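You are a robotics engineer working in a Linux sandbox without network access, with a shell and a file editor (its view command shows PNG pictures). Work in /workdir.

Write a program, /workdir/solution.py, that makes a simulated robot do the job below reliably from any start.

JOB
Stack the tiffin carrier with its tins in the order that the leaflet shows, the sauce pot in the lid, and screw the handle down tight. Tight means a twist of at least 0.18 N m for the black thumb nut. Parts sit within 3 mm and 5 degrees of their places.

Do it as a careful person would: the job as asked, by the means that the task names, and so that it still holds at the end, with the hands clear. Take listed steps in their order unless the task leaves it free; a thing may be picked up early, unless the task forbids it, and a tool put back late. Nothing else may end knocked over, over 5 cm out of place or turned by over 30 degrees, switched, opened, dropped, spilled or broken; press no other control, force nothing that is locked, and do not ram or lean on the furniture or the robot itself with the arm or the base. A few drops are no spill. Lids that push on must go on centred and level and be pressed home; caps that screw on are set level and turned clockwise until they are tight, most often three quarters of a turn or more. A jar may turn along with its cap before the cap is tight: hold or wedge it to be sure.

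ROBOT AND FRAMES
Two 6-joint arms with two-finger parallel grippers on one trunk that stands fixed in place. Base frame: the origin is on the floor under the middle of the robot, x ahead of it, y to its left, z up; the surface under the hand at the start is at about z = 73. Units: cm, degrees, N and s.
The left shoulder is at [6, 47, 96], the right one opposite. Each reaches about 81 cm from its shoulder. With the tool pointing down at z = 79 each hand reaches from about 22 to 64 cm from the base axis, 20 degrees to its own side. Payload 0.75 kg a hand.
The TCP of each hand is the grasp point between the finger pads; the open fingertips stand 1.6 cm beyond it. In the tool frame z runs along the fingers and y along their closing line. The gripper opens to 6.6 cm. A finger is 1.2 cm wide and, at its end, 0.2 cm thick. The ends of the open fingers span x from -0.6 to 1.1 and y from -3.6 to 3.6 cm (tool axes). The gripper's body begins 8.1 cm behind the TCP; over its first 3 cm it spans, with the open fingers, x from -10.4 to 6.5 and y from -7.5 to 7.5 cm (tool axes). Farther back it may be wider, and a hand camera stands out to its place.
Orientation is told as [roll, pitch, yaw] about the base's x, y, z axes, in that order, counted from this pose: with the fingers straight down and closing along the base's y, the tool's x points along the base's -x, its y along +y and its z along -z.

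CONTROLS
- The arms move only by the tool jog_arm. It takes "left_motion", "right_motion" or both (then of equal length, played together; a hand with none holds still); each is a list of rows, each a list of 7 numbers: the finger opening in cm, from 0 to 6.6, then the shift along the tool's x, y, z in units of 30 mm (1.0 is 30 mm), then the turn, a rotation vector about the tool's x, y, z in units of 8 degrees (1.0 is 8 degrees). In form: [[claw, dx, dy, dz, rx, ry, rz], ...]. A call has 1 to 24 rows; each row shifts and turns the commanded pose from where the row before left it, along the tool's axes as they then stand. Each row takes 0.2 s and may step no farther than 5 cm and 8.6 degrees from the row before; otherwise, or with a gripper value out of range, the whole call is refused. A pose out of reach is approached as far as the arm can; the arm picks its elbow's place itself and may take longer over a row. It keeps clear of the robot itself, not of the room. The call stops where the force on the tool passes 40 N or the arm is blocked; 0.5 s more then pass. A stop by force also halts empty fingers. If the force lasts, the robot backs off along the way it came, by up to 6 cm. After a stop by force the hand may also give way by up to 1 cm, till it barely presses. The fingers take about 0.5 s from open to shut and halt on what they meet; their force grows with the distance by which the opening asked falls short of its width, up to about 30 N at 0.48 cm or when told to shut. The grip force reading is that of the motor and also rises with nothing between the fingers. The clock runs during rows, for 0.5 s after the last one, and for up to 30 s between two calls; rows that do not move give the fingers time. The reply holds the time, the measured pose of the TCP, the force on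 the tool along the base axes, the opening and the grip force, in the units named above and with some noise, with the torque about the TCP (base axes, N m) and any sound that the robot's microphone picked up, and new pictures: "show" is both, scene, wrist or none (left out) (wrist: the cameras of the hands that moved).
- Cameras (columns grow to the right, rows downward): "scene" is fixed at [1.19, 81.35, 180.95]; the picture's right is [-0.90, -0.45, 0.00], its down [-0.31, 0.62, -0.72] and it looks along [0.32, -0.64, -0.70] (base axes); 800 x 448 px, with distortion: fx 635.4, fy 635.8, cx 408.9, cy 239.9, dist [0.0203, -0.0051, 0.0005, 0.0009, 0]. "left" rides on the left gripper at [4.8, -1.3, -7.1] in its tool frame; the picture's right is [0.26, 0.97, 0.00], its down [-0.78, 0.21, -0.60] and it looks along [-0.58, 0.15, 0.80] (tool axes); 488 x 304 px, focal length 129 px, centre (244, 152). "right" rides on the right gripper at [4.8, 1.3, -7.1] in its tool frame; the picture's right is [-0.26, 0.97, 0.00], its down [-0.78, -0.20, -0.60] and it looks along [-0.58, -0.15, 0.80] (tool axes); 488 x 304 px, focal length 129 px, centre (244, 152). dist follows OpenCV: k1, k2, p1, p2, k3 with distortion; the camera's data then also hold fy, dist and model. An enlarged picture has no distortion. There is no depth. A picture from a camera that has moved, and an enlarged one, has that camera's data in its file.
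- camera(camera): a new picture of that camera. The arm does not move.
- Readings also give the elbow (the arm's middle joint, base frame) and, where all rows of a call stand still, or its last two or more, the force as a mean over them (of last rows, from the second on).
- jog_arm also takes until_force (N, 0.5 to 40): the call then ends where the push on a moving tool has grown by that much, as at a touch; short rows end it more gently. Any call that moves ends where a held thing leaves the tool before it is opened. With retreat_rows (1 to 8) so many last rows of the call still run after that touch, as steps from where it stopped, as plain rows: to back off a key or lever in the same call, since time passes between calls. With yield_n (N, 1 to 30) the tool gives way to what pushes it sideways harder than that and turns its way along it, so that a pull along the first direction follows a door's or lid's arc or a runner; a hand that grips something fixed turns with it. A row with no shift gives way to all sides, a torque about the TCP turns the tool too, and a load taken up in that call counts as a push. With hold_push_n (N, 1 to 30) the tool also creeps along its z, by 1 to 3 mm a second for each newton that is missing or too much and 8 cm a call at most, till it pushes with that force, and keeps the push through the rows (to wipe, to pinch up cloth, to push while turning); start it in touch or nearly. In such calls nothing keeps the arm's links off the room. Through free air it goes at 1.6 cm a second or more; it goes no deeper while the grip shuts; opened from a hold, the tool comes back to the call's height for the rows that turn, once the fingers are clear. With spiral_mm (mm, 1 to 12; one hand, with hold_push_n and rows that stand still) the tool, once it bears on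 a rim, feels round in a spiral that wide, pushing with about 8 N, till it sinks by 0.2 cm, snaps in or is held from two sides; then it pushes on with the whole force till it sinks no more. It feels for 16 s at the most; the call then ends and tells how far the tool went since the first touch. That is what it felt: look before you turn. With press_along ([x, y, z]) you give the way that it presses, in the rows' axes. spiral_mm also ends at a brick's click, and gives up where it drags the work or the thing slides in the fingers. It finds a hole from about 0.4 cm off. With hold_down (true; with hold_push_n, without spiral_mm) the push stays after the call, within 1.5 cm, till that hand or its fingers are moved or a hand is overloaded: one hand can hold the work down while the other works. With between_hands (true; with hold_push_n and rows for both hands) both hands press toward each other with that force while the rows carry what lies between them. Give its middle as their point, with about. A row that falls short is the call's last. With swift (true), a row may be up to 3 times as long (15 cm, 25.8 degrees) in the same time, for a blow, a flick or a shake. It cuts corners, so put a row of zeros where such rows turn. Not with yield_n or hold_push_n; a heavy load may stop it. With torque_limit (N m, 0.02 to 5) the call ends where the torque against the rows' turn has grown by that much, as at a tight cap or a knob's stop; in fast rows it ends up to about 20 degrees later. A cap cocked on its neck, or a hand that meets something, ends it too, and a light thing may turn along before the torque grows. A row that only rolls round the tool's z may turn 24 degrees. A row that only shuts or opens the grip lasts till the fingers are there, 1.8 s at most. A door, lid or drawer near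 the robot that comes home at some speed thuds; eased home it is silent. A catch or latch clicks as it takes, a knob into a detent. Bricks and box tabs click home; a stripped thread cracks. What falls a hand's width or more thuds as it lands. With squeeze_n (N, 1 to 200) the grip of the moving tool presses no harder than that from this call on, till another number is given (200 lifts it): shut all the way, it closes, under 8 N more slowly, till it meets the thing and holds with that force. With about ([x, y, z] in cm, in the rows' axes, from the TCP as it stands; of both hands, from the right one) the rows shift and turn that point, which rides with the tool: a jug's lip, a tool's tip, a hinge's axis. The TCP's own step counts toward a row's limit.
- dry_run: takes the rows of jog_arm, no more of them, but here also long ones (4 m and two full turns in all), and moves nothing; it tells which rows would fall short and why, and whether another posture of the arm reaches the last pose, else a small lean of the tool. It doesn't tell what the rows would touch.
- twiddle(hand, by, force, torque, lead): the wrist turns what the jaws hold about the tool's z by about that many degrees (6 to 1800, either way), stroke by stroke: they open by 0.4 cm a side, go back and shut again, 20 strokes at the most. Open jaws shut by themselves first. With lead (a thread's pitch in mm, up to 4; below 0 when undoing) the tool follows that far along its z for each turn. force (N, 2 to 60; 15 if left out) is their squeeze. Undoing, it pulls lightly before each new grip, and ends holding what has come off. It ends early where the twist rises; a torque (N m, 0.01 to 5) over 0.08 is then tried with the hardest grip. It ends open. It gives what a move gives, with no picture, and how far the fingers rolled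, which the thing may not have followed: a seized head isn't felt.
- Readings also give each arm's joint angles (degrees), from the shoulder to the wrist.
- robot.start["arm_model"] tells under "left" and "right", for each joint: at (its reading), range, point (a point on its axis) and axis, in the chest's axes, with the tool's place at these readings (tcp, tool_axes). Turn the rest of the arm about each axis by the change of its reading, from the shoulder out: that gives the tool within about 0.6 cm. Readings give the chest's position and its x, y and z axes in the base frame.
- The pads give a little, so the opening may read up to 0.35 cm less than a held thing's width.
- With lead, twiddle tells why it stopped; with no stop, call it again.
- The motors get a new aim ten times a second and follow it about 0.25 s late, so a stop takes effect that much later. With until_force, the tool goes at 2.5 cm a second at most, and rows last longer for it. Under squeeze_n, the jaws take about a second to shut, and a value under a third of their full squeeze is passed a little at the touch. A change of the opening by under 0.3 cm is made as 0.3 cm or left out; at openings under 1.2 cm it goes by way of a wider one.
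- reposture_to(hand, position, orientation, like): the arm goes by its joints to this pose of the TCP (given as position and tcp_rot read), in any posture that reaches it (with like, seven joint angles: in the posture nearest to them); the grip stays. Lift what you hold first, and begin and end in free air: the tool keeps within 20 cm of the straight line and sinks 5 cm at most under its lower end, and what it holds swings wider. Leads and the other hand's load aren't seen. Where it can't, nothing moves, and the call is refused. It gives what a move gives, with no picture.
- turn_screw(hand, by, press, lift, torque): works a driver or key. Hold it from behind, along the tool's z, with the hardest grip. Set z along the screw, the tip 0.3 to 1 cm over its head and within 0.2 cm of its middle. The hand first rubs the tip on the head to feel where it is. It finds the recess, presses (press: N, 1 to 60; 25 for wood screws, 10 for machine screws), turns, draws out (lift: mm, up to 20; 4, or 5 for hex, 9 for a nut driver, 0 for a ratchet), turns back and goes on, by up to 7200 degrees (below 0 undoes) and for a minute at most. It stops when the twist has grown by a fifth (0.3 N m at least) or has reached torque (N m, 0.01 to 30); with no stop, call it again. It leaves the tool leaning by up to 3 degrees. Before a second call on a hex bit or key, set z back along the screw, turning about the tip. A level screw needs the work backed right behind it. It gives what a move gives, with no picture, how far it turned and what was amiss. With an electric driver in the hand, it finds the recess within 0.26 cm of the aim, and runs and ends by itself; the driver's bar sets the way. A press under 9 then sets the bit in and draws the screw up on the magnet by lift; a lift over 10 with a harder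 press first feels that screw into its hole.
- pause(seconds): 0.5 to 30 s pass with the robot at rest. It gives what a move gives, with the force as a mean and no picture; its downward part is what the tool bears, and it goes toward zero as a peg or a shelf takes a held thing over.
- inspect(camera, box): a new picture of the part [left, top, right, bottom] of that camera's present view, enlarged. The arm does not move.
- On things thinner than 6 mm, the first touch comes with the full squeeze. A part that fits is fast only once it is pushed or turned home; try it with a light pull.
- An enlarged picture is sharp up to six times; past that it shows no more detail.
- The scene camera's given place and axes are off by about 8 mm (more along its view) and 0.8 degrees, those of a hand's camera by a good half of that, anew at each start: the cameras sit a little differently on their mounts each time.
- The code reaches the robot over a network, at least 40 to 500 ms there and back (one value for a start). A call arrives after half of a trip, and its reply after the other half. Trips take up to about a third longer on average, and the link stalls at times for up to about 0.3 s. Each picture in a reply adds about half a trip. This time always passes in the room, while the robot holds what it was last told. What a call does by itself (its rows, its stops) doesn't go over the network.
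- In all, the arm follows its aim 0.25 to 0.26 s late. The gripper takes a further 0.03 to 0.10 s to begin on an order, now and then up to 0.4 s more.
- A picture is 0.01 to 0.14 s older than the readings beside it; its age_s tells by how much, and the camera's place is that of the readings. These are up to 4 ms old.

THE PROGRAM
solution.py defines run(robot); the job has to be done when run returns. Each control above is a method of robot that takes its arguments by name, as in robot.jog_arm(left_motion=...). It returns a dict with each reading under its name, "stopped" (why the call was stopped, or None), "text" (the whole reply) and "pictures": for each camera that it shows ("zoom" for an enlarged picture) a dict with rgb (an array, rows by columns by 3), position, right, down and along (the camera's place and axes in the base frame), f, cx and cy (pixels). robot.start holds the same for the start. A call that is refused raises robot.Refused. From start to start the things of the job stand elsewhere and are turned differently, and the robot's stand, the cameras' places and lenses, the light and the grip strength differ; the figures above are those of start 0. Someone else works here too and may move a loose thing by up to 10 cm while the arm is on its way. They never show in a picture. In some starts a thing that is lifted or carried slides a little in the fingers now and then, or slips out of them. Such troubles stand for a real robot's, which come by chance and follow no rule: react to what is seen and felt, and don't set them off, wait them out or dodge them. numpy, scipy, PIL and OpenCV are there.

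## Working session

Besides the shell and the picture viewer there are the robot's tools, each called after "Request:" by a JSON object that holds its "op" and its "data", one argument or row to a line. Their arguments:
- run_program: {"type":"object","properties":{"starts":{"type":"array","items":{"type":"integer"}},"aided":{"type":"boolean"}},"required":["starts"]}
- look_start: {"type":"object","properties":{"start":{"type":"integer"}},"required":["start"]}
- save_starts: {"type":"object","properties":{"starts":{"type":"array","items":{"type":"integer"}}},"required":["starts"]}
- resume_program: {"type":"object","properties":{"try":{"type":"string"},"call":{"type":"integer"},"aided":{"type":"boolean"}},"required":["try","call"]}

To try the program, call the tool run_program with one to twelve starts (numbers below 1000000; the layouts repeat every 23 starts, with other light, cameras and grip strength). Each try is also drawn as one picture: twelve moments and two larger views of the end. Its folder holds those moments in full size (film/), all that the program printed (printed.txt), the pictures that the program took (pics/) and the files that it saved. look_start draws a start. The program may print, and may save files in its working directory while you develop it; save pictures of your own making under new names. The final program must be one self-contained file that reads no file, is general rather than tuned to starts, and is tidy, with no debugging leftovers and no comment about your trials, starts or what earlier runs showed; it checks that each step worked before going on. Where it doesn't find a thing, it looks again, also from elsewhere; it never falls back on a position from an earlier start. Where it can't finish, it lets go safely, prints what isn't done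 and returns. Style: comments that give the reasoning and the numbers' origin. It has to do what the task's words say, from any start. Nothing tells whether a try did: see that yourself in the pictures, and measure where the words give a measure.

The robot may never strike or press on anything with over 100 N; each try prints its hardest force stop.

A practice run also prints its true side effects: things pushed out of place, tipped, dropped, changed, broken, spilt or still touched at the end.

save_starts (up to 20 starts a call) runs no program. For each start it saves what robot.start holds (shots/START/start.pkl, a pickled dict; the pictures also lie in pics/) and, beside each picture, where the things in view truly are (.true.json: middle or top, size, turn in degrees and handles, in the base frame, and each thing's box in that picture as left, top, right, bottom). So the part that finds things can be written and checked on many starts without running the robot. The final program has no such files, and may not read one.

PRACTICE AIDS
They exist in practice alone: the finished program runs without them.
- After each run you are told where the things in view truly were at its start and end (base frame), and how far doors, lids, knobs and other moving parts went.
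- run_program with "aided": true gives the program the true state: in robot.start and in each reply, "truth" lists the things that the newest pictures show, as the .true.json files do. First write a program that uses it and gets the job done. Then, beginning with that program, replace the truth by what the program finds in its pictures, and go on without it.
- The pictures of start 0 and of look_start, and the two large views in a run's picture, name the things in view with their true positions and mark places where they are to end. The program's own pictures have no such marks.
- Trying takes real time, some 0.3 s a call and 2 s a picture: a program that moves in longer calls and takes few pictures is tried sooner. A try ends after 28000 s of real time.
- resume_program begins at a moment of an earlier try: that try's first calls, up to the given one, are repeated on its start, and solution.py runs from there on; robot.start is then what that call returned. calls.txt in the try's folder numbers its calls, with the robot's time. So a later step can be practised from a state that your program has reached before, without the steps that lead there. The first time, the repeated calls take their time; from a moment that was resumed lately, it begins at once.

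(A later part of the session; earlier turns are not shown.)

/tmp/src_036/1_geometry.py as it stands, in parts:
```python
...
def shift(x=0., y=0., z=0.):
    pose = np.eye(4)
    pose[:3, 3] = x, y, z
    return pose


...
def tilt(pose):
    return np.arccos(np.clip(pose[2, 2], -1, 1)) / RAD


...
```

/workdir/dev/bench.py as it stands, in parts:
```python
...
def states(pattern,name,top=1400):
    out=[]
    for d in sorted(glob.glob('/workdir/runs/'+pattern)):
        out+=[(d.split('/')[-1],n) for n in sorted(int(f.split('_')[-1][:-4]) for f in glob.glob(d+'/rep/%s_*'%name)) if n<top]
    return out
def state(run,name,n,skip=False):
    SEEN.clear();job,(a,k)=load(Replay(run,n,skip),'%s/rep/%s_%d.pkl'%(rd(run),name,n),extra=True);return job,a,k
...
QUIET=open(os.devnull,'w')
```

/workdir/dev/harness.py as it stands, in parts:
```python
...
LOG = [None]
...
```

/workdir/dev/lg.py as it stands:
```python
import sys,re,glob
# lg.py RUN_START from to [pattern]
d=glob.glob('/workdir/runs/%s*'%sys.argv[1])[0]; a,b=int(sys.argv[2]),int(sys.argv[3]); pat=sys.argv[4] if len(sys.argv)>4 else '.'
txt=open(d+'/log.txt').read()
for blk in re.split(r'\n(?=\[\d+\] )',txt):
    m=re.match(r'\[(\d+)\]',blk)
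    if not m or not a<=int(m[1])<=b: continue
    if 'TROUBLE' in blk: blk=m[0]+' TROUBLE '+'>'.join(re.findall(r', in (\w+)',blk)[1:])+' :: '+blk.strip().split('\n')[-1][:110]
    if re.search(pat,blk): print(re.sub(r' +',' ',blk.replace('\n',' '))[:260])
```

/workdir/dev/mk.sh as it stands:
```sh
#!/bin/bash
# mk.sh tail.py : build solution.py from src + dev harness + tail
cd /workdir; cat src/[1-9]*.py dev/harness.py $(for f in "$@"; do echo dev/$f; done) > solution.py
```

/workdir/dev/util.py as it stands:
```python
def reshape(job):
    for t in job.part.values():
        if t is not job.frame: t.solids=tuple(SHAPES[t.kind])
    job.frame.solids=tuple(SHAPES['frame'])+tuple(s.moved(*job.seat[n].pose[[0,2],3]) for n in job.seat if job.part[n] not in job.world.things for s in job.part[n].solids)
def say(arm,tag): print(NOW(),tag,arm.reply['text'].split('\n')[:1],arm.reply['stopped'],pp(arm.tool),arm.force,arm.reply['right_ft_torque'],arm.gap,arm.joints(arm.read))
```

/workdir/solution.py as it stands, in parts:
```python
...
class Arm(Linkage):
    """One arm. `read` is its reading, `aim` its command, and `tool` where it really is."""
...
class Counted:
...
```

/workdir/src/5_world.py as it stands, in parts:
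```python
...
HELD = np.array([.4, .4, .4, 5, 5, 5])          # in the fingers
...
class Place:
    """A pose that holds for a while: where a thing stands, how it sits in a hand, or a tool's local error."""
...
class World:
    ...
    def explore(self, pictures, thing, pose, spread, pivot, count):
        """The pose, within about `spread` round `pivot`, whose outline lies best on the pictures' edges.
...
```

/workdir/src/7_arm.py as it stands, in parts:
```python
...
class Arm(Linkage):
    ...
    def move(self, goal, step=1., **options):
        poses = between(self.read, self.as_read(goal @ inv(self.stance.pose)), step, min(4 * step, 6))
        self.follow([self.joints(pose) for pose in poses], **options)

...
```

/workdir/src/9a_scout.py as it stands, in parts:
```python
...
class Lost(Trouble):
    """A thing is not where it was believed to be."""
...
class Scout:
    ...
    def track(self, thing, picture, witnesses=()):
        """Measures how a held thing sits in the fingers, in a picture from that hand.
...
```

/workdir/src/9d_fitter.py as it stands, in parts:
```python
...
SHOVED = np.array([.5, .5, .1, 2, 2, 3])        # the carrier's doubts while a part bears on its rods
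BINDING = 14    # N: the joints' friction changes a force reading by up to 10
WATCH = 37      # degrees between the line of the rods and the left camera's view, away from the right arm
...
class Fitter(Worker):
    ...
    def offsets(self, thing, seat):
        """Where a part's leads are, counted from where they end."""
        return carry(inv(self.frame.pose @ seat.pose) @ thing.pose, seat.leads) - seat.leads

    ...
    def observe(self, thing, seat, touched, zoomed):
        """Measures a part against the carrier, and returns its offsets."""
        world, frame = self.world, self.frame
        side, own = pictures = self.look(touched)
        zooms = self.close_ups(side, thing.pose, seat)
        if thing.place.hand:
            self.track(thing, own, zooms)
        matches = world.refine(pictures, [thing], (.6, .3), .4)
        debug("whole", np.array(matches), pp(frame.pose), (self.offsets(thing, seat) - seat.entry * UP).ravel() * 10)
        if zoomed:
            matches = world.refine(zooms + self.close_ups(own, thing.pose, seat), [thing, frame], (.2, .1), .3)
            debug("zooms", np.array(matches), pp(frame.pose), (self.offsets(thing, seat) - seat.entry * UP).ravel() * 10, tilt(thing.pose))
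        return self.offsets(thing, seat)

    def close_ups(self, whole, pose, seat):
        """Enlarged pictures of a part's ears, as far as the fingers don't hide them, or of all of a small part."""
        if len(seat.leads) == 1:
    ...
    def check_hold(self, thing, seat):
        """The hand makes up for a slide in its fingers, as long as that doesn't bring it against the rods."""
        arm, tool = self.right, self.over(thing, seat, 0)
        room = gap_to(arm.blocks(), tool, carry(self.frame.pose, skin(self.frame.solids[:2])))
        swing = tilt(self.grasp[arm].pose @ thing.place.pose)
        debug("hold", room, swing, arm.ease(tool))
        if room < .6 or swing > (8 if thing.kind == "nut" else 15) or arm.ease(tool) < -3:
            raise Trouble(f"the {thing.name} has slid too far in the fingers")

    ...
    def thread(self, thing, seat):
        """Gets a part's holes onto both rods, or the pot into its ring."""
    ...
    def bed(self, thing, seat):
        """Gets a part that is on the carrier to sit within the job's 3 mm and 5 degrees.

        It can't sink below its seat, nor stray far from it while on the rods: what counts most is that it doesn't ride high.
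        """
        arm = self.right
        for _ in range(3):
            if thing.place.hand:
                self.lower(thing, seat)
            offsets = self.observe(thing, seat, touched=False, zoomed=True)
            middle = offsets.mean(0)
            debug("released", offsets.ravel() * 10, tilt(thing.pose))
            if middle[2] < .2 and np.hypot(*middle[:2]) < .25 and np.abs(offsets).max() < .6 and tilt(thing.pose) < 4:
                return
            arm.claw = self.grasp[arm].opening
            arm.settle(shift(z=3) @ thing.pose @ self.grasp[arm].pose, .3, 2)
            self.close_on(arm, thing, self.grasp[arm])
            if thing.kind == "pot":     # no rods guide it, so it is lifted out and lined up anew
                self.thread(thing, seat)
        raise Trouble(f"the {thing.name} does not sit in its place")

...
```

```bash
cd /workdir; sed -i 's/if room < .6 or swing/if room < .8 or swing/' src/9d_fitter.py; sleep 420; cat /tmp/a0.txt /tmp/a1.txt; python - <<'E'
import re,glob,numpy as np
L=[];Z=[]
for f in sorted(glob.glob('/tmp/n3_036*')):
    t=open(f).read()
    looks=re.findall(r'\[(\d+)\] look \[([^\]]*)\]',t)
    print(f[-6:-4],len(looks),[(n,m) for n,m in looks if len(m.split())<2][:12], re.findall(r'\[(\d+)\] EXC (.{25})',t)[:6])
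    zs=re.findall(r'\[(\d+)\] zooms \[([^\]]*)\]',t)
    Z+=[max(map(float,m.split()),default=0) for n,m in zs]
    print('   ',[(n,m) for n,m in zs if max(map(float,m.split()),default=0)<.65])
print(np.percentile(Z,[2,5,10,50]))
E
```

```text
036_start46 54 86.83512830734253
036_start48 61 99.12039136886597
036_start52 78 138.50657844543457
036_start57 68 116.5580325126648
036_start47 37 59.77957725524902
036_start49 71 111.619704246521
036_start53 61 109.88234853744507
Traceback (most recent call last):
  File "/workdir/dev/t21.py", line 10, in <module>
    try: getattr(job,name)(*a,**k)
         ~~~~~~~~~~~~~~~~~^^^^^^^^
  File "<string>", line 1895, in gauge
  File "<string>", line 1738, in look
  File "<string>", line 1708, in watch
  File "<string>", line 1235, in travel
  File "<string>", line 982, in follow
  File "<string>", line 955, in send
AttributeError: 'Replay' object has no attribute 'jog_arm'
46 54 [] []
    []
47 37 [] []
    []
48 65 [('112', '0.79'), ('178', '0.81'), ('184', '0.83'), ('197', '0.86')] []
    [('590', '0.61 0.61')]
49 74 [('823', '0.61'), ('837', '0.64'), ('866', '0.61')] []
    []
52 80 [('889', '0.65'), ('903', '0.67')] []
    [('773', '0.64 0.56')]
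53 62 [('653', '0.73')] []
    []
57 68 [] []
    []
59 49 [('608', '0.69'), ('652', '0.64')] []
    []
[0.7  0.72 0.75 0.89]
```

```bash
cd /workdir; python dev/lg.py 036_start52 425 600 'zooms|released|whole' | cut -c1-170; echo; grep -E '^\[(4[3-9][0-9]|5[0-9][0-9])\] (zooms|whole|track)' /tmp/n3_036_start52.txt | sed 's/  */ /g' | cut -c1-170
```

```text
[442] whole [0.87 0.58] [ 42.16 -14.74 73.79] h121.7 t0.0 [ 0.34 7.19 7.71 0.61 -1.76 6.64]
[447] whole [0.71 0.57] [ 42.07 -14.83 73.79] h121.8 t0.0 [ 0.31 8.34 3.9 1.28 -7.12 10.78]
[448] zooms [0.77 0.85 0.61 0.85 0.52 0.44] [ 42.1 -14.7 73.79] h121.5 t0.0 [ 0.64 8.32 3.45 1.79 -9.21 9.31] 2.26
[461] whole [0.77 0.54] [ 42.17 -14.83 73.72] h121.3 t0.7 [ 0.43 1.68 -9.92 0.56 0.07 -3.95]
[462] zooms [0.65 0.92 0.57 0.41 0.53] [ 42.15 -14.68 73.78] h121.1 t0.4 [ 0.36 0.3 -11.59 0.45 -1.02 -6.51] 2.93
[469] whole [0.6 0.55] [ 42.11 -14.77 73.78] h121.3 t0.2 [ -0.81 2.24 -78.66 -0.72 0.64 -73.79]
[477] whole [0.68 0.56] [ 42.03 -14.79 73.8 ] h121.3 t0.0 [ 0.49 2.29 -83.78 0.61 6.54 -79.65]
[478] zooms [0.92 0.74 0.54 0.52 0.33 0.41] [ 42.04 -14.75 73.8 ] h121.2 t0.0 [ 0.64 2.26 -84.3 0.72 5.82 -80.95] 2.26
[478] released [ 0.64 2.26 -2.1 0.72 5.82 1.25] 2.26
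[486] whole [0.7 0.55] [ 42.07 -14.76 73.77] h120.8 t0.1 [ 0.5 2.11 -83.26 0.54 4.98 -81.22]
[494] whole [0.66 0.55] [ 42.07 -14.73 73.79] h120.5 t0.0 [ 0.89 0.86 -83.28 0.91 -0.13 -81.58]
[495] zooms [0.96 0.62 0.52 0.7 0.34 0.31] [ 42.05 -14.72 73.78] h120.6 t0.1 [ 1.02 1.16 -82.79 1.02 0.62 -82.74] 0.25
[495] released [ 1.02 1.16 -0.59 1.02 0.62 -0.54] 0.25
[545] whole [0.9 0.8] [ 42.13 -14.94 73.79] h122.0 t0.0 [-2.54 -3.46 16.13 -2.33 3.54 12.4 ]
[551] whole [0.91 0.84] [ 42.13 -14.89 73.8 ] h122.0 t0.0 [ 0.36 0.29 6.72 0.37 -0.87 6.73]
[552] zooms [0.92 0.58 0.67 0.76 0.92] [ 42.07 -14.77 73.79] h122.5 t0.1 [ 0.32 0.3 5.96 0.33 -1. 6.6 ] 0.79
[564] whole [0.84 0.83] [ 42.09 -14.86 73.73] h122.6 t0.5 [ -1.01 -1.71 -11.29 -0.96 -0.27 -14.73]
[565] zooms [0.83 0.62 0.51 0.7 0.71 0.74] [ 42.09 -14.79 73.74] h122.2 t0.4 [ -0.6 -1.12 -11.67 -0.56 -1. -14.95] 2.55
[570] whole [0.92 0.81] [ 42.05 -14.87 73.7 ] h121.3 t0.1 [ -0.22 1.93 -36.04 -0.01 -0.76 -43.45]
[578] whole [0.82 0.76] [ 42.11 -14.84 73.79] h121.6 t0.0 [ 0.95 0.52 -44.69 0.98 -1.74 -46.64]
[579] zooms [0.58 0.34 0.46 0.79 0.87 0.67] [ 42.11 -14.76 73.8 ] h121.0 t0.1 [ 1.16 0.67 -45.51 1.18 -1.51 -47.26] 0.76
[579] released [ 1.16 0.67 0.69 1.18 -1.51 -1.06] 0.76

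[442] track white tin 0.92 [0.29 1.12 1.15] [ 0.2 0.05 0.8 -0.94 -0.96 5.34]
[442] whole [0.77 0.93] [ 42.13 -14.78 73.79] h121.8 t0.0 [ 0.09 -5.4 7.64 0.78 8.65 9.82]
[447] track white tin 0.85 [0.86 1.13 1.1 ] [-0. -0. -0.03 -0.4 0.78 10.57]
[447] whole [0.9 0.84] [ 42.05 -14.8 73.79] h121.7 t0.1 [ -0.04 -12.01 6.73 1.99 12.34 7.88]
[448] zooms [0.84 0.78 0.88] [ 42.08 -14.69 73.8 ] h121.5 t0.0 [ 0.39 -11.64 5.22 2.11 10.59 8.46] 1.44
[461] track white tin 0.62 [0.92 0.88 0.92] [-0.02 0.04 0.07 0.73 0.67 -0.59]
[461] whole [0.75 0.59] [ 42.24 -14.74 73.69] h121.4 t0.7 [ -0.16 1.38 -12.94 0.19 0.36 -2.79]
[462] zooms [0.72 0.53 0.44] [ 42.22 -14.69 73.7 ] h121.5 t0.6 [ -0.2 1.3 -13.99 0.15 -0.47 -4.06] 3.74
[469] track white tin 0.91 [0.83 1.25 1.23] [ 0.02 -0.08 0.02 -1.78 -0.6 16.05]
[469] whole [0.89 0.9 ] [ 42.1 -14.77 73.77] h121.8 t0.3 [ -3.54 -18.8 -76.09 2.68 23.67 -75.29]
[477] whole [0.72 0.68] [ 41.98 -14.79 73.8 ] h121.2 t0.0 [ 0.41 2.16 -81.83 0.47 6.27 -80.77]
[478] zooms [0.71 0.32 0.4 ] [ 42.02 -14.72 73.8 ] h121.2 t0.0 [ 0.17 1.57 -81.45 0.24 6.02 -81.85] 0.18
[486] track white tin 0.62 [0.77 0.72 0.94] [ 0.03 0.02 0.14 -0.15 -0.44 13.73]
[486] whole [0.88 0.7 ] [ 42.09 -14.77 73.75] h121.1 t0.1 [ -2.82 -17.72 -81.34 3.23 24.16 -81.78]
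[494] whole [0.68 0.55] [ 42.07 -14.7 73.78] h120.5 t0.0 [ 0.58 0.67 -81.96 0.6 -0.92 -83.29]
[495] zooms [0.72 0.32] [ 42.03 -14.73 73.78] h120.6 t0.0 [ 0.83 0.83 -81.87 0.85 0.57 -83.92] 0.87
[545] track yellow tin 0.78 [1.11 1.13 1.12] [-0.08 0.03 -0.02 -1.14 0.9 0.63]
[545] whole [0.91 0.81] [ 42.13 -14.95 73.79] h122.1 t0.0 [-2.65 -3.38 16.02 -2.46 3.36 12.61]
[551] track yellow tin 0.82 [1.19 1.08 1.13] [-0.01 0.01 -0.01 -0.04 -0.06 -0.06]
[551] whole [0.92 0.84] [ 42.13 -14.89 73.8 ] h122.0 t0.0 [ 0.36 0.3 6.73 0.37 -0.85 6.75]
[552] zooms [0.68 0.63 0.91] [ 42.07 -14.85 73.79] h122.5 t0.0 [ 0.46 -0.06 6.55 0.46 -1.03 7.05] 0.68
[564] track yellow tin 0.8 [1.12 1.12 1.1 ] [ 0.03 -0.03 0.12 -0.27 1.46 -0.27]
[564] whole [0.88 0.82] [ 42.08 -14.88 73.73] h122.6 t0.5 [ -1.05 -1.43 -11.18 -1.01 -0.45 -14.73]
[565] zooms [0.75 0.72 0.72] [ 42.06 -14.77 73.79] h121.5 t0.4 [ 0. -0.1 -13.19 0.04 -1.91 -16.1 ] 2.33
[570] track yellow tin 0.82 [0.9 1.2 1.07] [ 0.01 -0.02 0.02 0.32 2.52 -0.24]
[570] whole [0.92 0.81] [ 42.05 -14.87 73.7 ] h121.3 t0.1 [ -0.22 2.12 -36.18 -0.01 -0.93 -43.43]
[578] whole [0.86 0.79] [ 42.11 -14.84 73.79] h121.6 t0.0 [ 1. 0.71 -45.03 1.03 -1.8 -46.41]
[579] zooms [0.68 0.76 0.77] [ 42.03 -14.83 73.79] h121.6 t0.0 [ 0.76 1.25 -45.36 0.78 -0.75 -45.56] 0.66
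```

```bash
cd /workdir; python - <<'E'
import re,glob,numpy as np
Z=[]
for f in sorted(glob.glob('/tmp/n3_036*')):
    t=open(f).read()
    zs=re.findall(r'\[(\d+)\] zooms \[([^\]]*)\]',t)
    Z+=[np.mean(list(map(float,m.split()))) for n,m in zs]
    print(f[-6:-4],[(n,m) for n,m in zs if np.mean(list(map(float,m.split())))<.62 or len(m.split())<2])
print(np.percentile(Z,[2,5,10,50]))
E
```

```text
46 []
47 []
48 [('572', '0.73 0.47'), ('590', '0.61 0.61'), ('854', '0.34 0.7 ')]
49 [('691', '0.68 0.51')]
52 [('462', '0.72 0.53 0.44'), ('478', '0.71 0.32 0.4 '), ('495', '0.72 0.32'), ('762', '0.74 0.49'), ('773', '0.64 0.56'), ('820', '0.48 0.4  0.72')]
53 []
57 []
59 []
[0.58803333 0.6395     0.70275    0.8       ]
```

```bash
cd /workdir; cat > dev/ed.py <<'E'
def sub(f,a,b,c=1):
    s=open('/workdir/src/'+f).read(); assert s.count(a)>=1,(f,a); assert c!=1 or s.count(a)==1,(f,a,s.count(a)); open('/workdir/src/'+f,'w').write(s.replace(a,b))
def cut(f,a,b,new):
    s=open('/workdir/src/'+f).read(); i=s.index(a); j=s.index(b,i+1) if b else len(s); open('/workdir/src/'+f,'w').write(s[:i]+new+s[j:])
E
python - <<'E'
exec(open('/workdir/dev/ed.py').read())
sub('9d_fitter.py','''            self.track(thing, own, zooms)
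''','''            self.track(thing, own, zooms)
        else:
            thing.place = Place(world.explore(pictures + zooms, thing, thing.pose, LET_GO, None, 3000), HELD)
''')
sub('9d_fitter.py','''tilt(thing.pose))
        return self.offsets(thing, seat)
''','''tilt(thing.pose))
        if np.mean(matches or 0) < .45:
            raise Lost(thing)
        return self.offsets(thing, seat)
''')
sub('9d_fitter.py','BINDING = 14 ','LET_GO = np.array([.3, .3, .3, 3, 3, 10])       # how far a part may settle as the fingers open\nBINDING = 14 ')
sub('9d_fitter.py','''            if middle[2] < .2 and np.hypot(*middle[:2]) < .25 and np.abs(offsets).max() < .6 and tilt(thing.pose) < 4:
                return
''','''            guided = thing.kind != "pot" and np.abs(offsets[:, :2]).max() < .6
            if middle[2] < .2 and np.hypot(*middle[:2]) < .25 and tilt(thing.pose) < 4 and np.abs(offsets).max() < .7:
                return
''')
sub('9d_fitter.py','''            if thing.kind == "pot":     # no rods guide it, so it is lifted out and lined up anew
                self.thread(thing, seat)
''','''            if not guided:      # by the rods: it is lifted out and lined up anew
                arm.move(shift(z=seat.entry + 1.5 - middle[2]) @ arm.tool, .5)
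                self.thread(thing, seat)
''')
E
cd dev; cat > t25.py <<'E'
exec(open('/workdir/dev/bench.py').read())
for run in sorted({r for r,n in states('036_*','observe')})[int(sys.argv[1])::2]:
  for r,n in states(run,'observe'):
    job,a,k=state(run,'observe',n)
    if a[0].place.hand: continue
    LOG[0]=QUIET
    try: o=job.observe(*a,**k);print(run[-2:],n,a[0].name,o.ravel()*10,round(tilt(a[0].pose),1))
    except Trouble as e: print(run,n,'EXC',e)
E
(python t25.py 0 > /tmp/a0.txt 2>&1 & python t25.py 1 > /tmp/a1.txt 2>&1; wait); cat /tmp/a0.txt /tmp/a1.txt | sed 's/  */ /g'
```

```text
46 119 green tin [ 0.02 -0.87 0.19 0.02 -0.42 0.84] 0.2
46 225 red tin [-0.19 0.88 -0.41 -0.19 0.51 -0.52] 0.2
46 297 white tin [ 0.03 -0.1 0.65 0.04 0.76 1.14] 0.2
46 360 yellow tin [ 0.18 -0.22 0.06 0.18 -0.23 0.41] 1.0
46 443 lid [-0.06 -0.65 -0.73 -0.06 -0.14 -0.79] 0.3
46 513 pot [-0.62 0.77 1.89] 1.0
46 561 handle [ 0.12 -0.29 1.06 0.12 -0.14 2.08] 0.4
48 110 green tin [ 0.62 0.72 -0.42 0.64 0.5 1.97] 0.9
48 128 green tin [-0.07 -1.4 1.04 -0.06 0.09 0.82] 0.3
48 266 red tin [ 0.89 0.89 -0.18 0.9 -0.07 0.66] 0.3
48 322 white tin [ 0.12 -0.14 0.5 0.12 -0.29 -0.31] 0.4
48 410 yellow tin [-0.71 1.18 -2.26 -0.63 1.44 2.53] 2.2
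48 427 yellow tin [-0.83 0.46 0.38 -0.82 2.11 0.12] 0.8
48 511 lid [ 0.37 -0.09 -1.14 0.37 0.21 -0.73] 0.3
48 594 pot [ 0.17 -0.5 2.03] 0.8
48 663 handle [0.9 1.42 1.35 0.9 0.61 1.57] 0.6
52 139 green tin [0.77 1.07 0.4 0.77 0.17 0.45] 0.7
52 155 green tin [ 0.02 0.16 -0.02 0.03 0.88 0.03] 0.2
52 173 green tin [-0.19 -0.27 1.38 -0.18 0.95 0.92] 0.6
52 247 green tin [0.52 0.56 0.64 0.52 0.66 0.14] 0.4
52 265 green tin [0.04 0.98 1.35 0.04 0.75 2.11] 0.5
52 401 red tin [-0.53 -0.59 0.23 -0.53 -0.02 -0.41] 0.4
52 417 red tin [-0.21 -0.91 0.64 -0.2 1.07 -0.39] 0.4
52 473 white tin [ -2.61 -16.83 0.22 3.13 23.99 -0.04] 1.1
52 490 white tin [ -1.79 -19.74 1.96 3.93 21.02 0.66] 0.5
52 574 yellow tin [ 1.27 1.26 0.37 1.28 -0.69 -0.47] 0.4
52 702 lid [-0.59 0.52 -1.19 -0.59 0.23 -0.93] 0.1
52 777 pot [1.01 0.12 1.74] 0.9
52 824 handle [-0.01 0.07 1.04 -0.01 1. 0.38] 0.3
57 111 green tin [-0.55 0.19 0.92 -0.55 0.25 0.6 ] 0.1
57 189 red tin [ 0.4 1.1 -0. 0.4 0.08 0.36] 0.6
57 337 white tin [-0.68 -0.66 -0.03 -0.68 -0.23 -1.09] 0.5
57 413 yellow tin [ 0.32 -1.63 0.96 0.33 -1.46 -0.69] 0.7
57 431 yellow tin [-0.04 -1.17 0.06 -0.02 0.48 1.29] 0.6
57 506 lid [-0.17 -0.43 -0.69 -0.17 0.12 -0.36] 0.1
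57 589 pot [-0.59 0.17 1.75] 0.8
57 662 handle [ 0.21 -0.45 0.03 0.21 0.16 0.71] 0.2
47 129 green tin [-0.26 0.17 0.14 -0.25 1.55 0.69] 0.2
47 145 green tin [-0.25 0.68 0.98 -0.25 1.24 0.73] 0.3
47 232 red tin [-0.86 -0.36 0.14 -0.86 -0.2 0.36] 0.2
47 345 white tin [ 0.6 -0.06 0.2 0.6 0.22 -0.11] 0.3
47 423 yellow tin [ 0.48 0.43 0.64 0.52 -2.18 -1.43] 1.7
47 440 yellow tin [-0.29 0.93 0.1 -0.28 1.2 0.58] 0.3
47 550 lid [-0.24 0.32 -0.52 -0.24 0.99 -1.5 ] 0.4
49 182 green tin [ 0.44 0.71 -1.02 0.44 0.31 -0.79] 0.6
49 202 green tin [ 0.93 0.43 -0.8 0.94 -1.07 -1.41] 0.6
49 220 green tin [-0.37 0. 0.09 -0.36 1.57 0.1 ] 0.2
49 323 green tin [-0.21 1.05 0.03 -0.21 1.02 -0.04] 0.1
49 340 green tin [-0.06 1.14 0.88 -0.06 1.33 0.64] 0.1
49 427 red tin [-0.46 0.57 0.44 -0.46 1.13 -0.45] 0.4
49 480 white tin [-0.89 -0.77 -0.33 -0.89 -0.39 0.81] 1.0
49 556 yellow tin [ 0.81 -0.58 0.78 0.81 -0.07 0.52] 0.3
49 635 lid [-0.06 -0.34 -0.63 -0.05 -0.7 -0.52] 0.1
49 702 pot [-0.15 -0.87 1.99] 1.0
49 754 handle [-0.12 0.26 0.56 -0.12 0.31 0.42] 0.1
53 167 green tin [ 0.11 -1.3 0.2 0.12 -1.17 1.47] 0.5
53 242 red tin [-0.07 -1.33 0.07 -0.07 -0.37 0.29] 0.1
53 299 white tin [ 0. -1.33 1.17 0.01 0.13 0.55] 0.5
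53 380 yellow tin [ 0.29 1.21 -0.8 0.29 0.62 -0.11] 0.4
53 446 lid [-0.43 -0.02 -0.98 -0.43 -0.18 -1.89] 0.3
53 523 pot [0.03 0.57 1.89] 0.8
53 556 pot [-0.58 0.23 2. ] 0.5
53 609 handle [0.5 0.27 1.24 0.5 0.26 1.58] 0.1
59 140 green tin [ 0.08 1.1 -0.71 0.08 1.16 0.2 ] 0.5
59 224 red tin [ 0.82 -0.64 -0.52 0.82 -0.08 0.61] 0.4
59 301 white tin [ 0.2 -1.57 0.58 0.2 -0.82 0.71] 0.4
59 362 yellow tin [-0.06 0.43 -0.65 -0.05 -0. 0.78] 0.7
59 430 lid [-0.31 -1.73 -0.08 -0.31 -1.19 -0.64] 0.2
59 508 pot [-0.32 -0.08 1.96] 0.7
59 556 handle [-0.81 -0.29 1.87 -0.81 -1.32 1.25] 0.2
```

```bash
cd /workdir; cat > dev/full.py <<'E'
_run = run
class _Enough(BaseException): pass
_note = Arm.note
def _n2(s, reply):
    if getattr(s.robot, 'n', 0) > 2300: raise _Enough()
    _note(s, reply)
Arm.note = _n2
def run(robot):
    t0 = time.time(); rb = Counted(robot)
    try: _run(rb)
    except _Enough: print('CALL BUDGET SPENT')
    print('calls', rb.n, 'real', round(time.time() - t0), 'sim', rb.last.get('time'))
E
bash dev/mk.sh util.py full.py; python -c "exec(open('solution.py').read())"; rm -f log.txt; cp -r src /tmp/src_037; df -h . | tail -1; du -sh runs
```

```text
/dev/vda        252G  4.7G   77G   6% /
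3.2G	runs
```

Request:
{"op": "run_program", "data": {
  "starts": [73,74,78,83,84,87,88,89]
}}

```text
start 73: the program ran to its end; ended at 1790 s after 1083 calls; force stops 0; side effects: none; picture: runs/037_start73/film.png
truly, at the start (base frame, cm): green enamel tin middle [35.6, -33.2, 75.6], turned 169.0 degrees; red enamel tin middle [53.5, 14.2, 75.6], turned -90.0 degrees; white enamel tin middle [53.5, -26.8, 75.6], turned -90.0 degrees; yellow enamel tin middle [32.5, 11.8, 75.6], turned 81.0 degrees; carrier lid middle [50.0, 38.1, 74.5], turned -153.0 degrees; orange sauce pot middle [26.4, 31.9, 74.9], turned 139.0 degrees; carrier handle middle [51.0, -42.8, 76.4], turned 0.0 degrees; black thumb nut middle [42.4, -47.5, 74.8], turned 29.0 degrees; black thumb nut middle [53.8, -52.0, 74.0], turned -15.0 degrees; carrier frame middle [47.5, -6.3, 83.0], turned -90.0 degrees; blue prep board middle [44.5, -6.3, 73.4], turned -90.0 degrees
truly, at the end (base frame, cm): green enamel tin middle [41.9, -15.3, 76.3], turned -60.0 degrees; red enamel tin middle [41.9, -15.4, 79.9], turned -60.0 degrees; white enamel tin middle [41.8, -15.3, 83.5], turned 120.0 degrees; yellow enamel tin middle [41.8, -15.3, 87.1], turned -60.0 degrees; carrier lid middle [41.9, -15.3, 89.7], turned 120.0 degrees; orange sauce pot middle [41.8, -15.3, 90.7], turned -164.0 degrees; carrier handle middle [41.9, -15.4, 92.3], turned 120.0 degrees; black thumb nut middle [38.1, -9.0, 91.2], turned -161.0 degrees; black thumb nut middle [45.5, -21.8, 91.2], turned 177.0 degrees
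Trouble: the right arm stopped: stopped in row 12 (right hand): the held thing left the tool; the commanded pose is now the measured one
Trouble: the frame is not where it was
The carrier is stacked; its nuts have borne 0.34 and 0.28 N m.
calls 1083 real 2070 sim 1790.1

start 74: the program ran to its end; ended at 1510 s after 989 calls; force stops 0; side effects: none; picture: runs/037_start74/film.png
truly, at the start (base frame, cm): green enamel tin middle [38.0, -26.8, 75.6], turned -90.0 degrees; red enamel tin middle [53.5, 14.2, 75.6], turned -90.0 degrees; white enamel tin middle [53.5, -26.8, 75.6], turned -90.0 degrees; yellow enamel tin middle [32.9, 17.9, 75.6], turned 98.0 degrees; carrier lid middle [51.8, 36.0, 74.6], turned -157.0 degrees; orange sauce pot middle [37.8, 34.1, 75.1], turned -163.0 degrees; carrier handle middle [51.4, -48.8, 76.4], turned -21.0 degrees; black thumb nut middle [37.8, -45.9, 74.8], turned 65.0 degrees; black thumb nut middle [32.9, -45.1, 74.8], turned -177.0 degrees; carrier frame middle [47.5, -6.3, 83.0], turned -90.0 degrees; blue prep board middle [44.5, -6.3, 73.4], turned -90.0 degrees; tiffin leaflet middle [74.8, -8.6, 86.3], turned -91.0 degrees
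truly, at the end (base frame, cm): green enamel tin middle [43.2, -12.7, 76.3], turned -58.0 degrees; red enamel tin middle [43.1, -12.6, 79.9], turned -58.0 degrees; white enamel tin middle [43.1, -12.7, 83.5], turned 123.0 degrees; yellow enamel tin middle [43.1, -12.7, 87.1], turned 122.0 degrees; carrier lid middle [43.2, -12.7, 89.7], turned 122.0 degrees; orange sauce pot middle [43.1, -12.7, 90.7], turned 155.0 degrees; carrier handle middle [43.2, -12.7, 92.3], turned 122.0 degrees; black thumb nut middle [47.1, -18.9, 91.2], turned -123.0 degrees; black thumb nut middle [39.2, -6.4, 91.2], turned -112.0 degrees
The carrier is stacked; its nuts have borne 0.31 and 0.29 N m.
calls 989 real 1936 sim 1510.2

start 78: the program ran to its end; ended at 1433 s after 1081 calls; force stops 0; side effects: none; picture: runs/037_start78/film.png
truly, at the start (base frame, cm): green enamel tin middle [34.4, -26.8, 75.6], turned -94.0 degrees; red enamel tin middle [53.5, 14.2, 75.6], turned -90.0 degrees; white enamel tin middle [43.7, -51.1, 75.5], turned 1.0 degrees; yellow enamel tin middle [33.3, -1.1, 75.6], turned 96.0 degrees; carrier lid middle [46.5, 35.2, 74.6], turned 100.0 degrees; orange sauce pot middle [30.4, 29.1, 75.1], turned 98.0 degrees; carrier handle middle [51.3, -34.5, 76.4], turned 73.0 degrees; black thumb nut middle [44.2, -30.1, 74.8], turned 21.0 degrees; black thumb nut middle [31.3, -51.2, 74.1], turned 26.0 degrees; blue prep board middle [44.5, -6.3, 73.4], turned -90.0 degrees; carrier frame middle [47.5, -6.3, 83.0], turned -90.0 degrees
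truly, at the end (base frame, cm): green enamel tin middle [42.4, -15.6, 76.4], turned 123.0 degrees; red enamel tin middle [42.4, -15.6, 80.0], turned -57.0 degrees; white enamel tin middle [42.4, -15.6, 83.6], turned 123.0 degrees; yellow enamel tin middle [42.4, -15.6, 87.2], turned 122.0 degrees; carrier lid middle [42.4, -15.5, 89.8], turned 122.0 degrees; orange sauce pot middle [42.4, -15.5, 90.8], turned 34.0 degrees; carrier handle middle [43.2, -14.7, 92.4], turned 131.0 degrees; black thumb nut middle [46.4, -21.7, 90.9], turned 113.0 degrees; black thumb nut middle [38.4, -9.2, 91.2], turned 122.0 degrees
Trouble: the nut 2 is not where it was
The carrier is stacked; its nuts have borne 0.32 and 0.27 N m.
calls 1081 real 2009 sim 1433.0

start 83: the program ran to its end; ended at 1824 s after 977 calls; force stops 0; side effects: none; picture: runs/037_start83/film.png
truly, at the start (base frame, cm): green enamel tin middle [31.2, -19.1, 75.6], turned 96.0 degrees; red enamel tin middle [53.5, 14.2, 75.6], turned -90.0 degrees; white enamel tin middle [53.5, -26.8, 75.6], turned -90.0 degrees; yellow enamel tin middle [31.9, 10.9, 75.6], turned -115.0 degrees; carrier lid middle [58.4, 37.2, 74.6], turned -105.0 degrees; orange sauce pot middle [36.6, 27.1, 75.1], turned -156.0 degrees; carrier handle middle [57.0, -44.6, 76.4], turned 53.0 degrees; black thumb nut middle [45.9, -47.7, 74.8], turned -155.0 degrees; black thumb nut middle [39.9, -42.1, 74.8], turned 56.0 degrees; carrier frame middle [47.5, -6.3, 83.0], turned -90.0 degrees; blue prep board middle [44.5, -6.3, 73.4], turned -90.0 degrees
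truly, at the end (base frame, cm): green enamel tin middle [43.5, -14.0, 76.3], turned -58.0 degrees; red enamel tin middle [43.5, -14.1, 79.9], turned -58.0 degrees; white enamel tin middle [43.4, -14.1, 83.5], turned 122.0 degrees; yellow enamel tin middle [43.4, -14.1, 87.1], turned 122.0 degrees; carrier lid middle [43.4, -14.1, 89.7], turned -58.0 degrees; orange sauce pot middle [43.4, -14.0, 90.7], turned -164.0 degrees; carrier handle middle [43.4, -14.1, 92.3], turned 122.0 degrees; black thumb nut middle [39.5, -7.8, 91.2], turned 125.0 degrees; black thumb nut middle [47.3, -20.4, 91.2], turned -152.0 degrees
The carrier is stacked; its nuts have borne 0.28 and 0.26 N m.
calls 977 real 2182 sim 1823.5

start 84: the program ran to its end; ended at 1518 s after 939 calls; force stops 0; side effects: none; picture: runs/037_start84/film.png
truly, at the start (base frame, cm): green enamel tin middle [38.0, -26.8, 75.6], turned -90.0 degrees; red enamel tin middle [43.8, 15.1, 75.6], turned 166.0 degrees; white enamel tin middle [53.5, -26.8, 75.6], turned -90.0 degrees; yellow enamel tin middle [35.0, -3.7, 75.6], turned -91.0 degrees; carrier lid middle [57.2, 35.7, 74.6], turned 78.0 degrees; orange sauce pot middle [28.2, 22.6, 75.1], turned -167.0 degrees; carrier handle middle [28.3, -28.5, 76.4], turned -87.0 degrees; black thumb nut middle [28.6, -44.0, 74.8], turned 135.0 degrees; black thumb nut middle [41.9, -48.8, 74.8], turned -8.0 degrees; carrier frame middle [47.5, -6.3, 83.0], turned -90.0 degrees; blue prep board middle [44.5, -6.3, 73.4], turned -90.0 degrees
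truly, at the end (base frame, cm): green enamel tin middle [45.2, -15.8, 76.3], turned 118.0 degrees; red enamel tin middle [45.1, -15.8, 79.9], turned 118.0 degrees; white enamel tin middle [45.2, -15.8, 83.5], turned -62.0 degrees; yellow enamel tin middle [45.2, -15.8, 87.1], turned -62.0 degrees; carrier lid middle [45.2, -15.8, 89.7], turned -63.0 degrees; orange sauce pot middle [45.2, -15.8, 90.7], turned 134.0 degrees; carrier handle middle [45.1, -15.9, 92.3], turned 117.0 degrees; black thumb nut middle [48.6, -22.4, 91.2], turned -146.0 degrees; black thumb nut middle [41.8, -9.2, 91.2], turned -149.0 degrees
The carrier is stacked; its nuts have borne 0.37 and 0.30 N m.
calls 939 real 1825 sim 1517.4

start 87: the program ran to its end; ended at 1378 s after 1051 calls; force stops 0; side effects: none; picture: runs/037_start87/film.png
truly, at the start (base frame, cm): green enamel tin middle [31.1, -22.7, 75.6], turned 105.0 degrees; red enamel tin middle [53.5, 14.2, 75.6], turned -90.0 degrees; white enamel tin middle [51.8, -27.3, 75.6], turned 24.0 degrees; yellow enamel tin middle [33.2, 13.4, 75.6], turned 131.0 degrees; carrier lid middle [56.8, 35.6, 74.6], turned 109.0 degrees; orange sauce pot middle [29.5, 33.7, 75.1], turned -93.0 degrees; carrier handle middle [51.0, -42.8, 76.4], turned 0.0 degrees; black thumb nut middle [55.6, -49.0, 74.8], turned -145.0 degrees; black thumb nut middle [28.9, -42.7, 74.8], turned -117.0 degrees; carrier frame middle [47.5, -6.3, 83.0], turned -90.0 degrees; blue prep board middle [44.5, -6.3, 73.4], turned -90.0 degrees
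truly, at the end (base frame, cm): green enamel tin middle [42.4, -14.2, 76.3], turned -59.0 degrees; red enamel tin middle [42.4, -14.0, 79.9], turned -58.0 degrees; white enamel tin middle [42.5, -14.1, 83.5], turned 121.0 degrees; yellow enamel tin middle [42.4, -14.0, 87.1], turned 121.0 degrees; carrier lid middle [42.5, -14.0, 89.7], turned 121.0 degrees; orange sauce pot middle [42.5, -14.1, 90.7], turned 173.0 degrees; carrier handle middle [42.4, -14.1, 92.3], turned 121.0 degrees; black thumb nut middle [46.3, -20.4, 91.2], turned 17.0 degrees; black thumb nut middle [38.6, -7.8, 91.2], turned -104.0 degrees
The carrier is stacked; its nuts have borne 0.28 and 0.27 N m.
calls 1051 real 1897 sim 1377.5

start 88: the program ran to its end; ended at 1533 s after 965 calls; force stops 0; side effects: none; picture: runs/037_start88/film.png
truly, at the start (base frame, cm): green enamel tin middle [31.3, -26.2, 75.6], turned -118.0 degrees; red enamel tin middle [53.5, 9.2, 75.6], turned -90.0 degrees; white enamel tin middle [53.5, -31.8, 75.6], turned -90.0 degrees; yellow enamel tin middle [35.4, 9.8, 75.6], turned -86.0 degrees; carrier lid middle [49.4, 33.0, 74.6], turned 129.0 degrees; orange sauce pot middle [35.1, 31.1, 75.1], turned -118.0 degrees; carrier handle middle [39.7, -56.1, 76.1], turned -67.0 degrees; black thumb nut middle [29.8, -46.3, 74.8], turned -2.0 degrees; black thumb nut middle [52.9, -54.8, 74.8], turned -66.0 degrees; carrier frame middle [47.5, -11.3, 83.0], turned -90.0 degrees; blue prep board middle [44.5, -11.3, 73.4], turned -90.0 degrees; tiffin leaflet middle [77.5, -8.1, 86.3], turned -97.0 degrees
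truly, at the end (base frame, cm): green enamel tin middle [44.1, -15.3, 76.3], turned 120.0 degrees; red enamel tin middle [44.1, -15.3, 79.9], turned -61.0 degrees; white enamel tin middle [44.0, -15.2, 83.5], turned 119.0 degrees; yellow enamel tin middle [44.0, -15.3, 87.1], turned -61.0 degrees; carrier lid middle [44.1, -15.3, 89.7], turned 119.0 degrees; orange sauce pot middle [44.1, -15.3, 90.7], turned -146.0 degrees; carrier handle middle [44.1, -15.2, 92.3], turned -60.0 degrees; black thumb nut middle [40.4, -8.8, 91.3], turned 110.0 degrees; black thumb nut middle [47.7, -21.7, 91.2], turned 117.0 degrees
The carrier is stacked; its nuts have borne 0.26 and 0.29 N m.
calls 965 real 1902 sim 1532.7

start 89: the program ran to its end; ended at 1814 s after 1216 calls; force stops 0; side effects: none; picture: runs/037_start89/film.png
truly, at the start (base frame, cm): green enamel tin middle [43.0, -26.8, 75.6], turned -90.0 degrees; red enamel tin middle [57.6, 14.7, 75.6], turned 105.0 degrees; white enamel tin middle [58.5, -26.8, 75.6], turned -90.0 degrees; yellow enamel tin middle [43.0, 14.2, 75.6], turned -90.0 degrees; carrier lid middle [54.9, 38.6, 74.5], turned -122.0 degrees; orange sauce pot middle [38.7, 29.7, 75.1], turned 116.0 degrees; carrier handle middle [32.3, -46.5, 76.1], turned 77.0 degrees; black thumb nut middle [48.7, -48.4, 74.8], turned -80.0 degrees; black thumb nut middle [55.5, -49.7, 74.8], turned -169.0 degrees; blue prep board middle [49.5, -6.3, 73.4], turned -90.0 degrees; carrier frame middle [52.5, -6.3, 83.0], turned -90.0 degrees
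truly, at the end (base frame, cm): green enamel tin middle [40.8, -11.4, 76.3], turned -48.0 degrees; red enamel tin middle [40.8, -11.4, 79.9], turned 132.0 degrees; white enamel tin middle [40.8, -11.5, 83.5], turned -48.0 degrees; yellow enamel tin middle [40.8, -11.4, 87.1], turned -48.0 degrees; carrier lid middle [40.8, -11.5, 89.7], turned -48.0 degrees; orange sauce pot middle [40.7, -11.5, 90.7], turned 107.0 degrees; carrier handle middle [40.7, -11.4, 92.3], turned 132.0 degrees; black thumb nut middle [35.8, -6.0, 91.2], turned 161.0 degrees; black thumb nut middle [45.7, -17.0, 91.2], turned 0.0 degrees
Trouble: the red tin has slid too far in the fingers
Trouble: the red tin has slid too far in the fingers
The carrier is stacked; its nuts have borne 0.35 and 0.26 N m.
calls 1216 real 2200 sim 1813.8
```

```bash
cd /workdir; python dev/lg.py 037_start78 0 2000 'SAVED|TROUBLE' | cut -c1-150; n=$(python dev/lg.py 037_start78 0 2000 'installed pot' | grep -oE '^\[[0-9]+' | tr -d '['); python dev/lg.py 037_start78 $n $((n+130)) | cut -c1-190
```

```text
[120] SAVED installed green tin
[201] SAVED installed red tin
[251] SAVED installed white tin
[313] SAVED installed yellow tin
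[385] SAVED installed lid
[453] SAVED installed pot
[501] SAVED installed handle
[683] SAVED installed nut 1
[829] TROUBLE install>run_down>g>gauge :: <run_path>.Lost: the nut 2 is not where it was
[870] SAVED installed nut 2
[453] zooms [0.93 0.97] [ 42.84 -14.96 73.79] h124.6 t0.0 [ 0.48 0.71 -10.6 ] 0.91
[453] released [0.48 0.71 0.4 ] 0.91
[453] SAVED installed pot
[456] confirm handle 0.98 moved 0.05 [ 51.59 -34.29 73.85] h73.0 t0.1
[459] confirm handle 0.98 moved 0.04 [ 51.59 -34.3 73.85] h73.0 t0.1
[463] at handle [ 0.09 -0.04 0. 0.11 -0.16 0.04] [-0.4 0.6 -4.3]
[464] shut 1.7 1.64 [ 0.01 -0.01 -0.12 0.33 -0.13 0.04]
[466] track handle 1.0 [0.98 0.95] [-0.05 -0.03 0.01 0.77 1. -0.08]
[468] confirm frame 0.79 moved 0.27 [ 42.85 -14.96 73.79] h124.6 t0.0
[471] look [0.77 0.83]
[473] track handle 0.95 [1.26 1.28 1.27] [ 0.04 0.03 -0.15 0.37 -0.76 0.09]
[473] whole [0.78 0.92] [ 42.89 -14.99 73.79] h124.4 t0.0 [-1.41 0.08 17.09 -1.38 1.48 14.74]
[473] hold 5.0 1.32 36.98
[476] look [0.78 0.81]
[478] track handle 0.95 [1.32 1.28 1.3 ] [-0. 0.01 -0.02 -0.14 0. -0.02]
[478] whole [0.71 0.92] [ 42.93 -14.94 73.79] h124.8 t0.1 [-0.78 0.08 7.44 -0.78 1.16 7.53]
[479] zooms [0.68 0.75 0.84] [ 42.89 -15.03 73.79] h125.0 t0.1 [-0.33 1.69 6.25 -0.32 0.52 7.21] 0.72
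[483] trimmed 0.03 [ 0.14 -0.12 6.47 0.14 -0.24 7.22]
[484] plunged [-0.04 -0.03 -5.56 -0.03 -0.19 -4.38]
[487] look [0.74 0.79]
[489] track handle 0.94 [1.34 1.34 1.33] [-0.03 -0.02 0.03 0.16 0.25 0.76]
[489] whole [0.67 0.94] [ 42.82 -15. 73.77] h124.8 t0.5 [ 0.12 -2.1 -10.85 0.14 0.14 -10.2 ]
[490] zooms [0.8 0.84 0.82] [ 42.79 -15.04 73.76] h124.8 t0.6 [ -0.11 -0.38 -12.07 -0.1 -0.59 -10.57] 1.75
[493] seated None [ 0.43 -0.78 1.08 0.43 -1.15 0.69] [-3.3 -2.1 2.9]
[497] look [0.79 0.74]
[499] whole [0.74 0.91] [ 42.87 -15.02 73.8 ] h124.2 t0.0 [ 0.65 0.96 -24.33 0.66 0.05 -25.57]
[501] zooms [0.72 0.77 0.79 0.86] [ 42.88 -14.96 73.79] h124.5 t0.1 [ 0.42 1.21 -24.25 0.42 0.46 -24.07] 0.1
[501] released [0.42 1.21 0.75 0.42 0.46 0.93] 0.1
[501] SAVED installed handle
[504] confirm nut 1 0.98 moved 0.26 [ 31.61 -50.98 73.18] h-2.6 t6.0
[506] confirm nut 1 0.9 moved 0.18 [ 31.62 -51. 73.08] h-3.3 t6.6
[509] at nut 1 [-0.05 0.02 -0.1 0. -0.09 0.09] [ 1.2 -0.1 -4.6]
[510] shut 2.5 2.6 [-0.12 0.02 -0.19 -0.17 0.22 -0.01]
[512] track nut 1 0.92 [0.87 0.76] [-0.22 -0.08 0.18 -0.17 -1.2 0. ]
[515] confirm frame 0.77 moved 0.08 [ 42.88 -14.95 73.79] h124.4 t0.1
[518] look [0.76 0.78]
[519] track nut 1 0.94 [1.38 1.4 1.41] [ 0.02 0. -0.03 -0.27 -0.07 -1.49]
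[519] whole [0.7 0.94] [ 42.88 -14.89 73.8 ] h124.2 t0.0 [-1.63 -0.18 19.12]
[519] hold 0.98 2.3 33.02
[524] look [0.76 0.77]
[525] track nut 1 0.87 [1.29 1.3 1.29] [-0.1 -0.03 0.16 -0.32 0.91 3.63]
[525] whole [0.68 0.87] [ 42.84 -14.89 73.8 ] h124.2 t0.0 [-0.51 -1.63 7.13]
[526] zooms [0.94 0.85] [ 42.8 -14.85 73.8 ] h124.6 t0.0 [-1.1 -1.98 7.04] 1.21
[527] trimmed 0.03 [-0.12 0.28 7.09]
[528] plunged [-0.59 0.93 -1.32]
[533] look [0.71 0.51]
[534] track nut 1 0.9 [1.34 1.26 1.22] [-0.07 -0.02 0.13 -0.08 0.21 -0. ]
[534] whole [0.68 0.83] [ 42.8 -14.94 73.79] h124.4 t0.2 [ 0.79 0.13 -12.47]
[535] zooms [0.92 0.9 ] [ 42.73 -15.09 73.75] h124.9 t0.7 [ 0.81 -0.13 -12.44] 3.09
[540] look [0.71 0.52]
[542] gauge 0.9 [0.74 0.64] [ 42.83 -15. 73.8 ] h124.7 t0.1 [ 0.56 -0.07 9.53]
[549] take nut [-0.01 -0.03 -0.1 -0.1 -0.24 0.25] [-0.2 1. -0.7]
[551] stroke None 149.76 [-0.06, 0.07, 0.01] [1. 1.3 0.6] [8.69]
[556] look [0.7]
[556] look [0.71 0.46]
[558] gauge 0.93 [0.41] [ 42.65 -15.1 73.8 ] h125.0 t0.0 [ 1.96 -1.28 9.34]
[565] take nut [-0.01 0.05 0.06 0.05 0.13 -0.1 ] [-1.5 -1.5 -1.4]
[567] stroke None 149.67 [0.05, -0.01, -0.02] [-2.4 -2.5 0.4] [7.86 8.51]
[572] look [0.71]
[572] look [0.73 0.48]
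[574] gauge 0.9 [0.35 0.46] [ 42.61 -15.24 73.8 ] h125.1 t0.0 [ 1.92 -1.15 10.14]
[577] take nut [ 0.02 0.03 0.03 -0.06 -0.14 -0.07] [1.4 2.1 2.6]
[579] stroke stopped in row 17 (right hand): the torque grew by the amount asked; the commanded pose is now the measured one 39.13 [-0.06, 0.04, -0.05] [3.2 3.8 3.3] [7.34 7.99 9.61]
```

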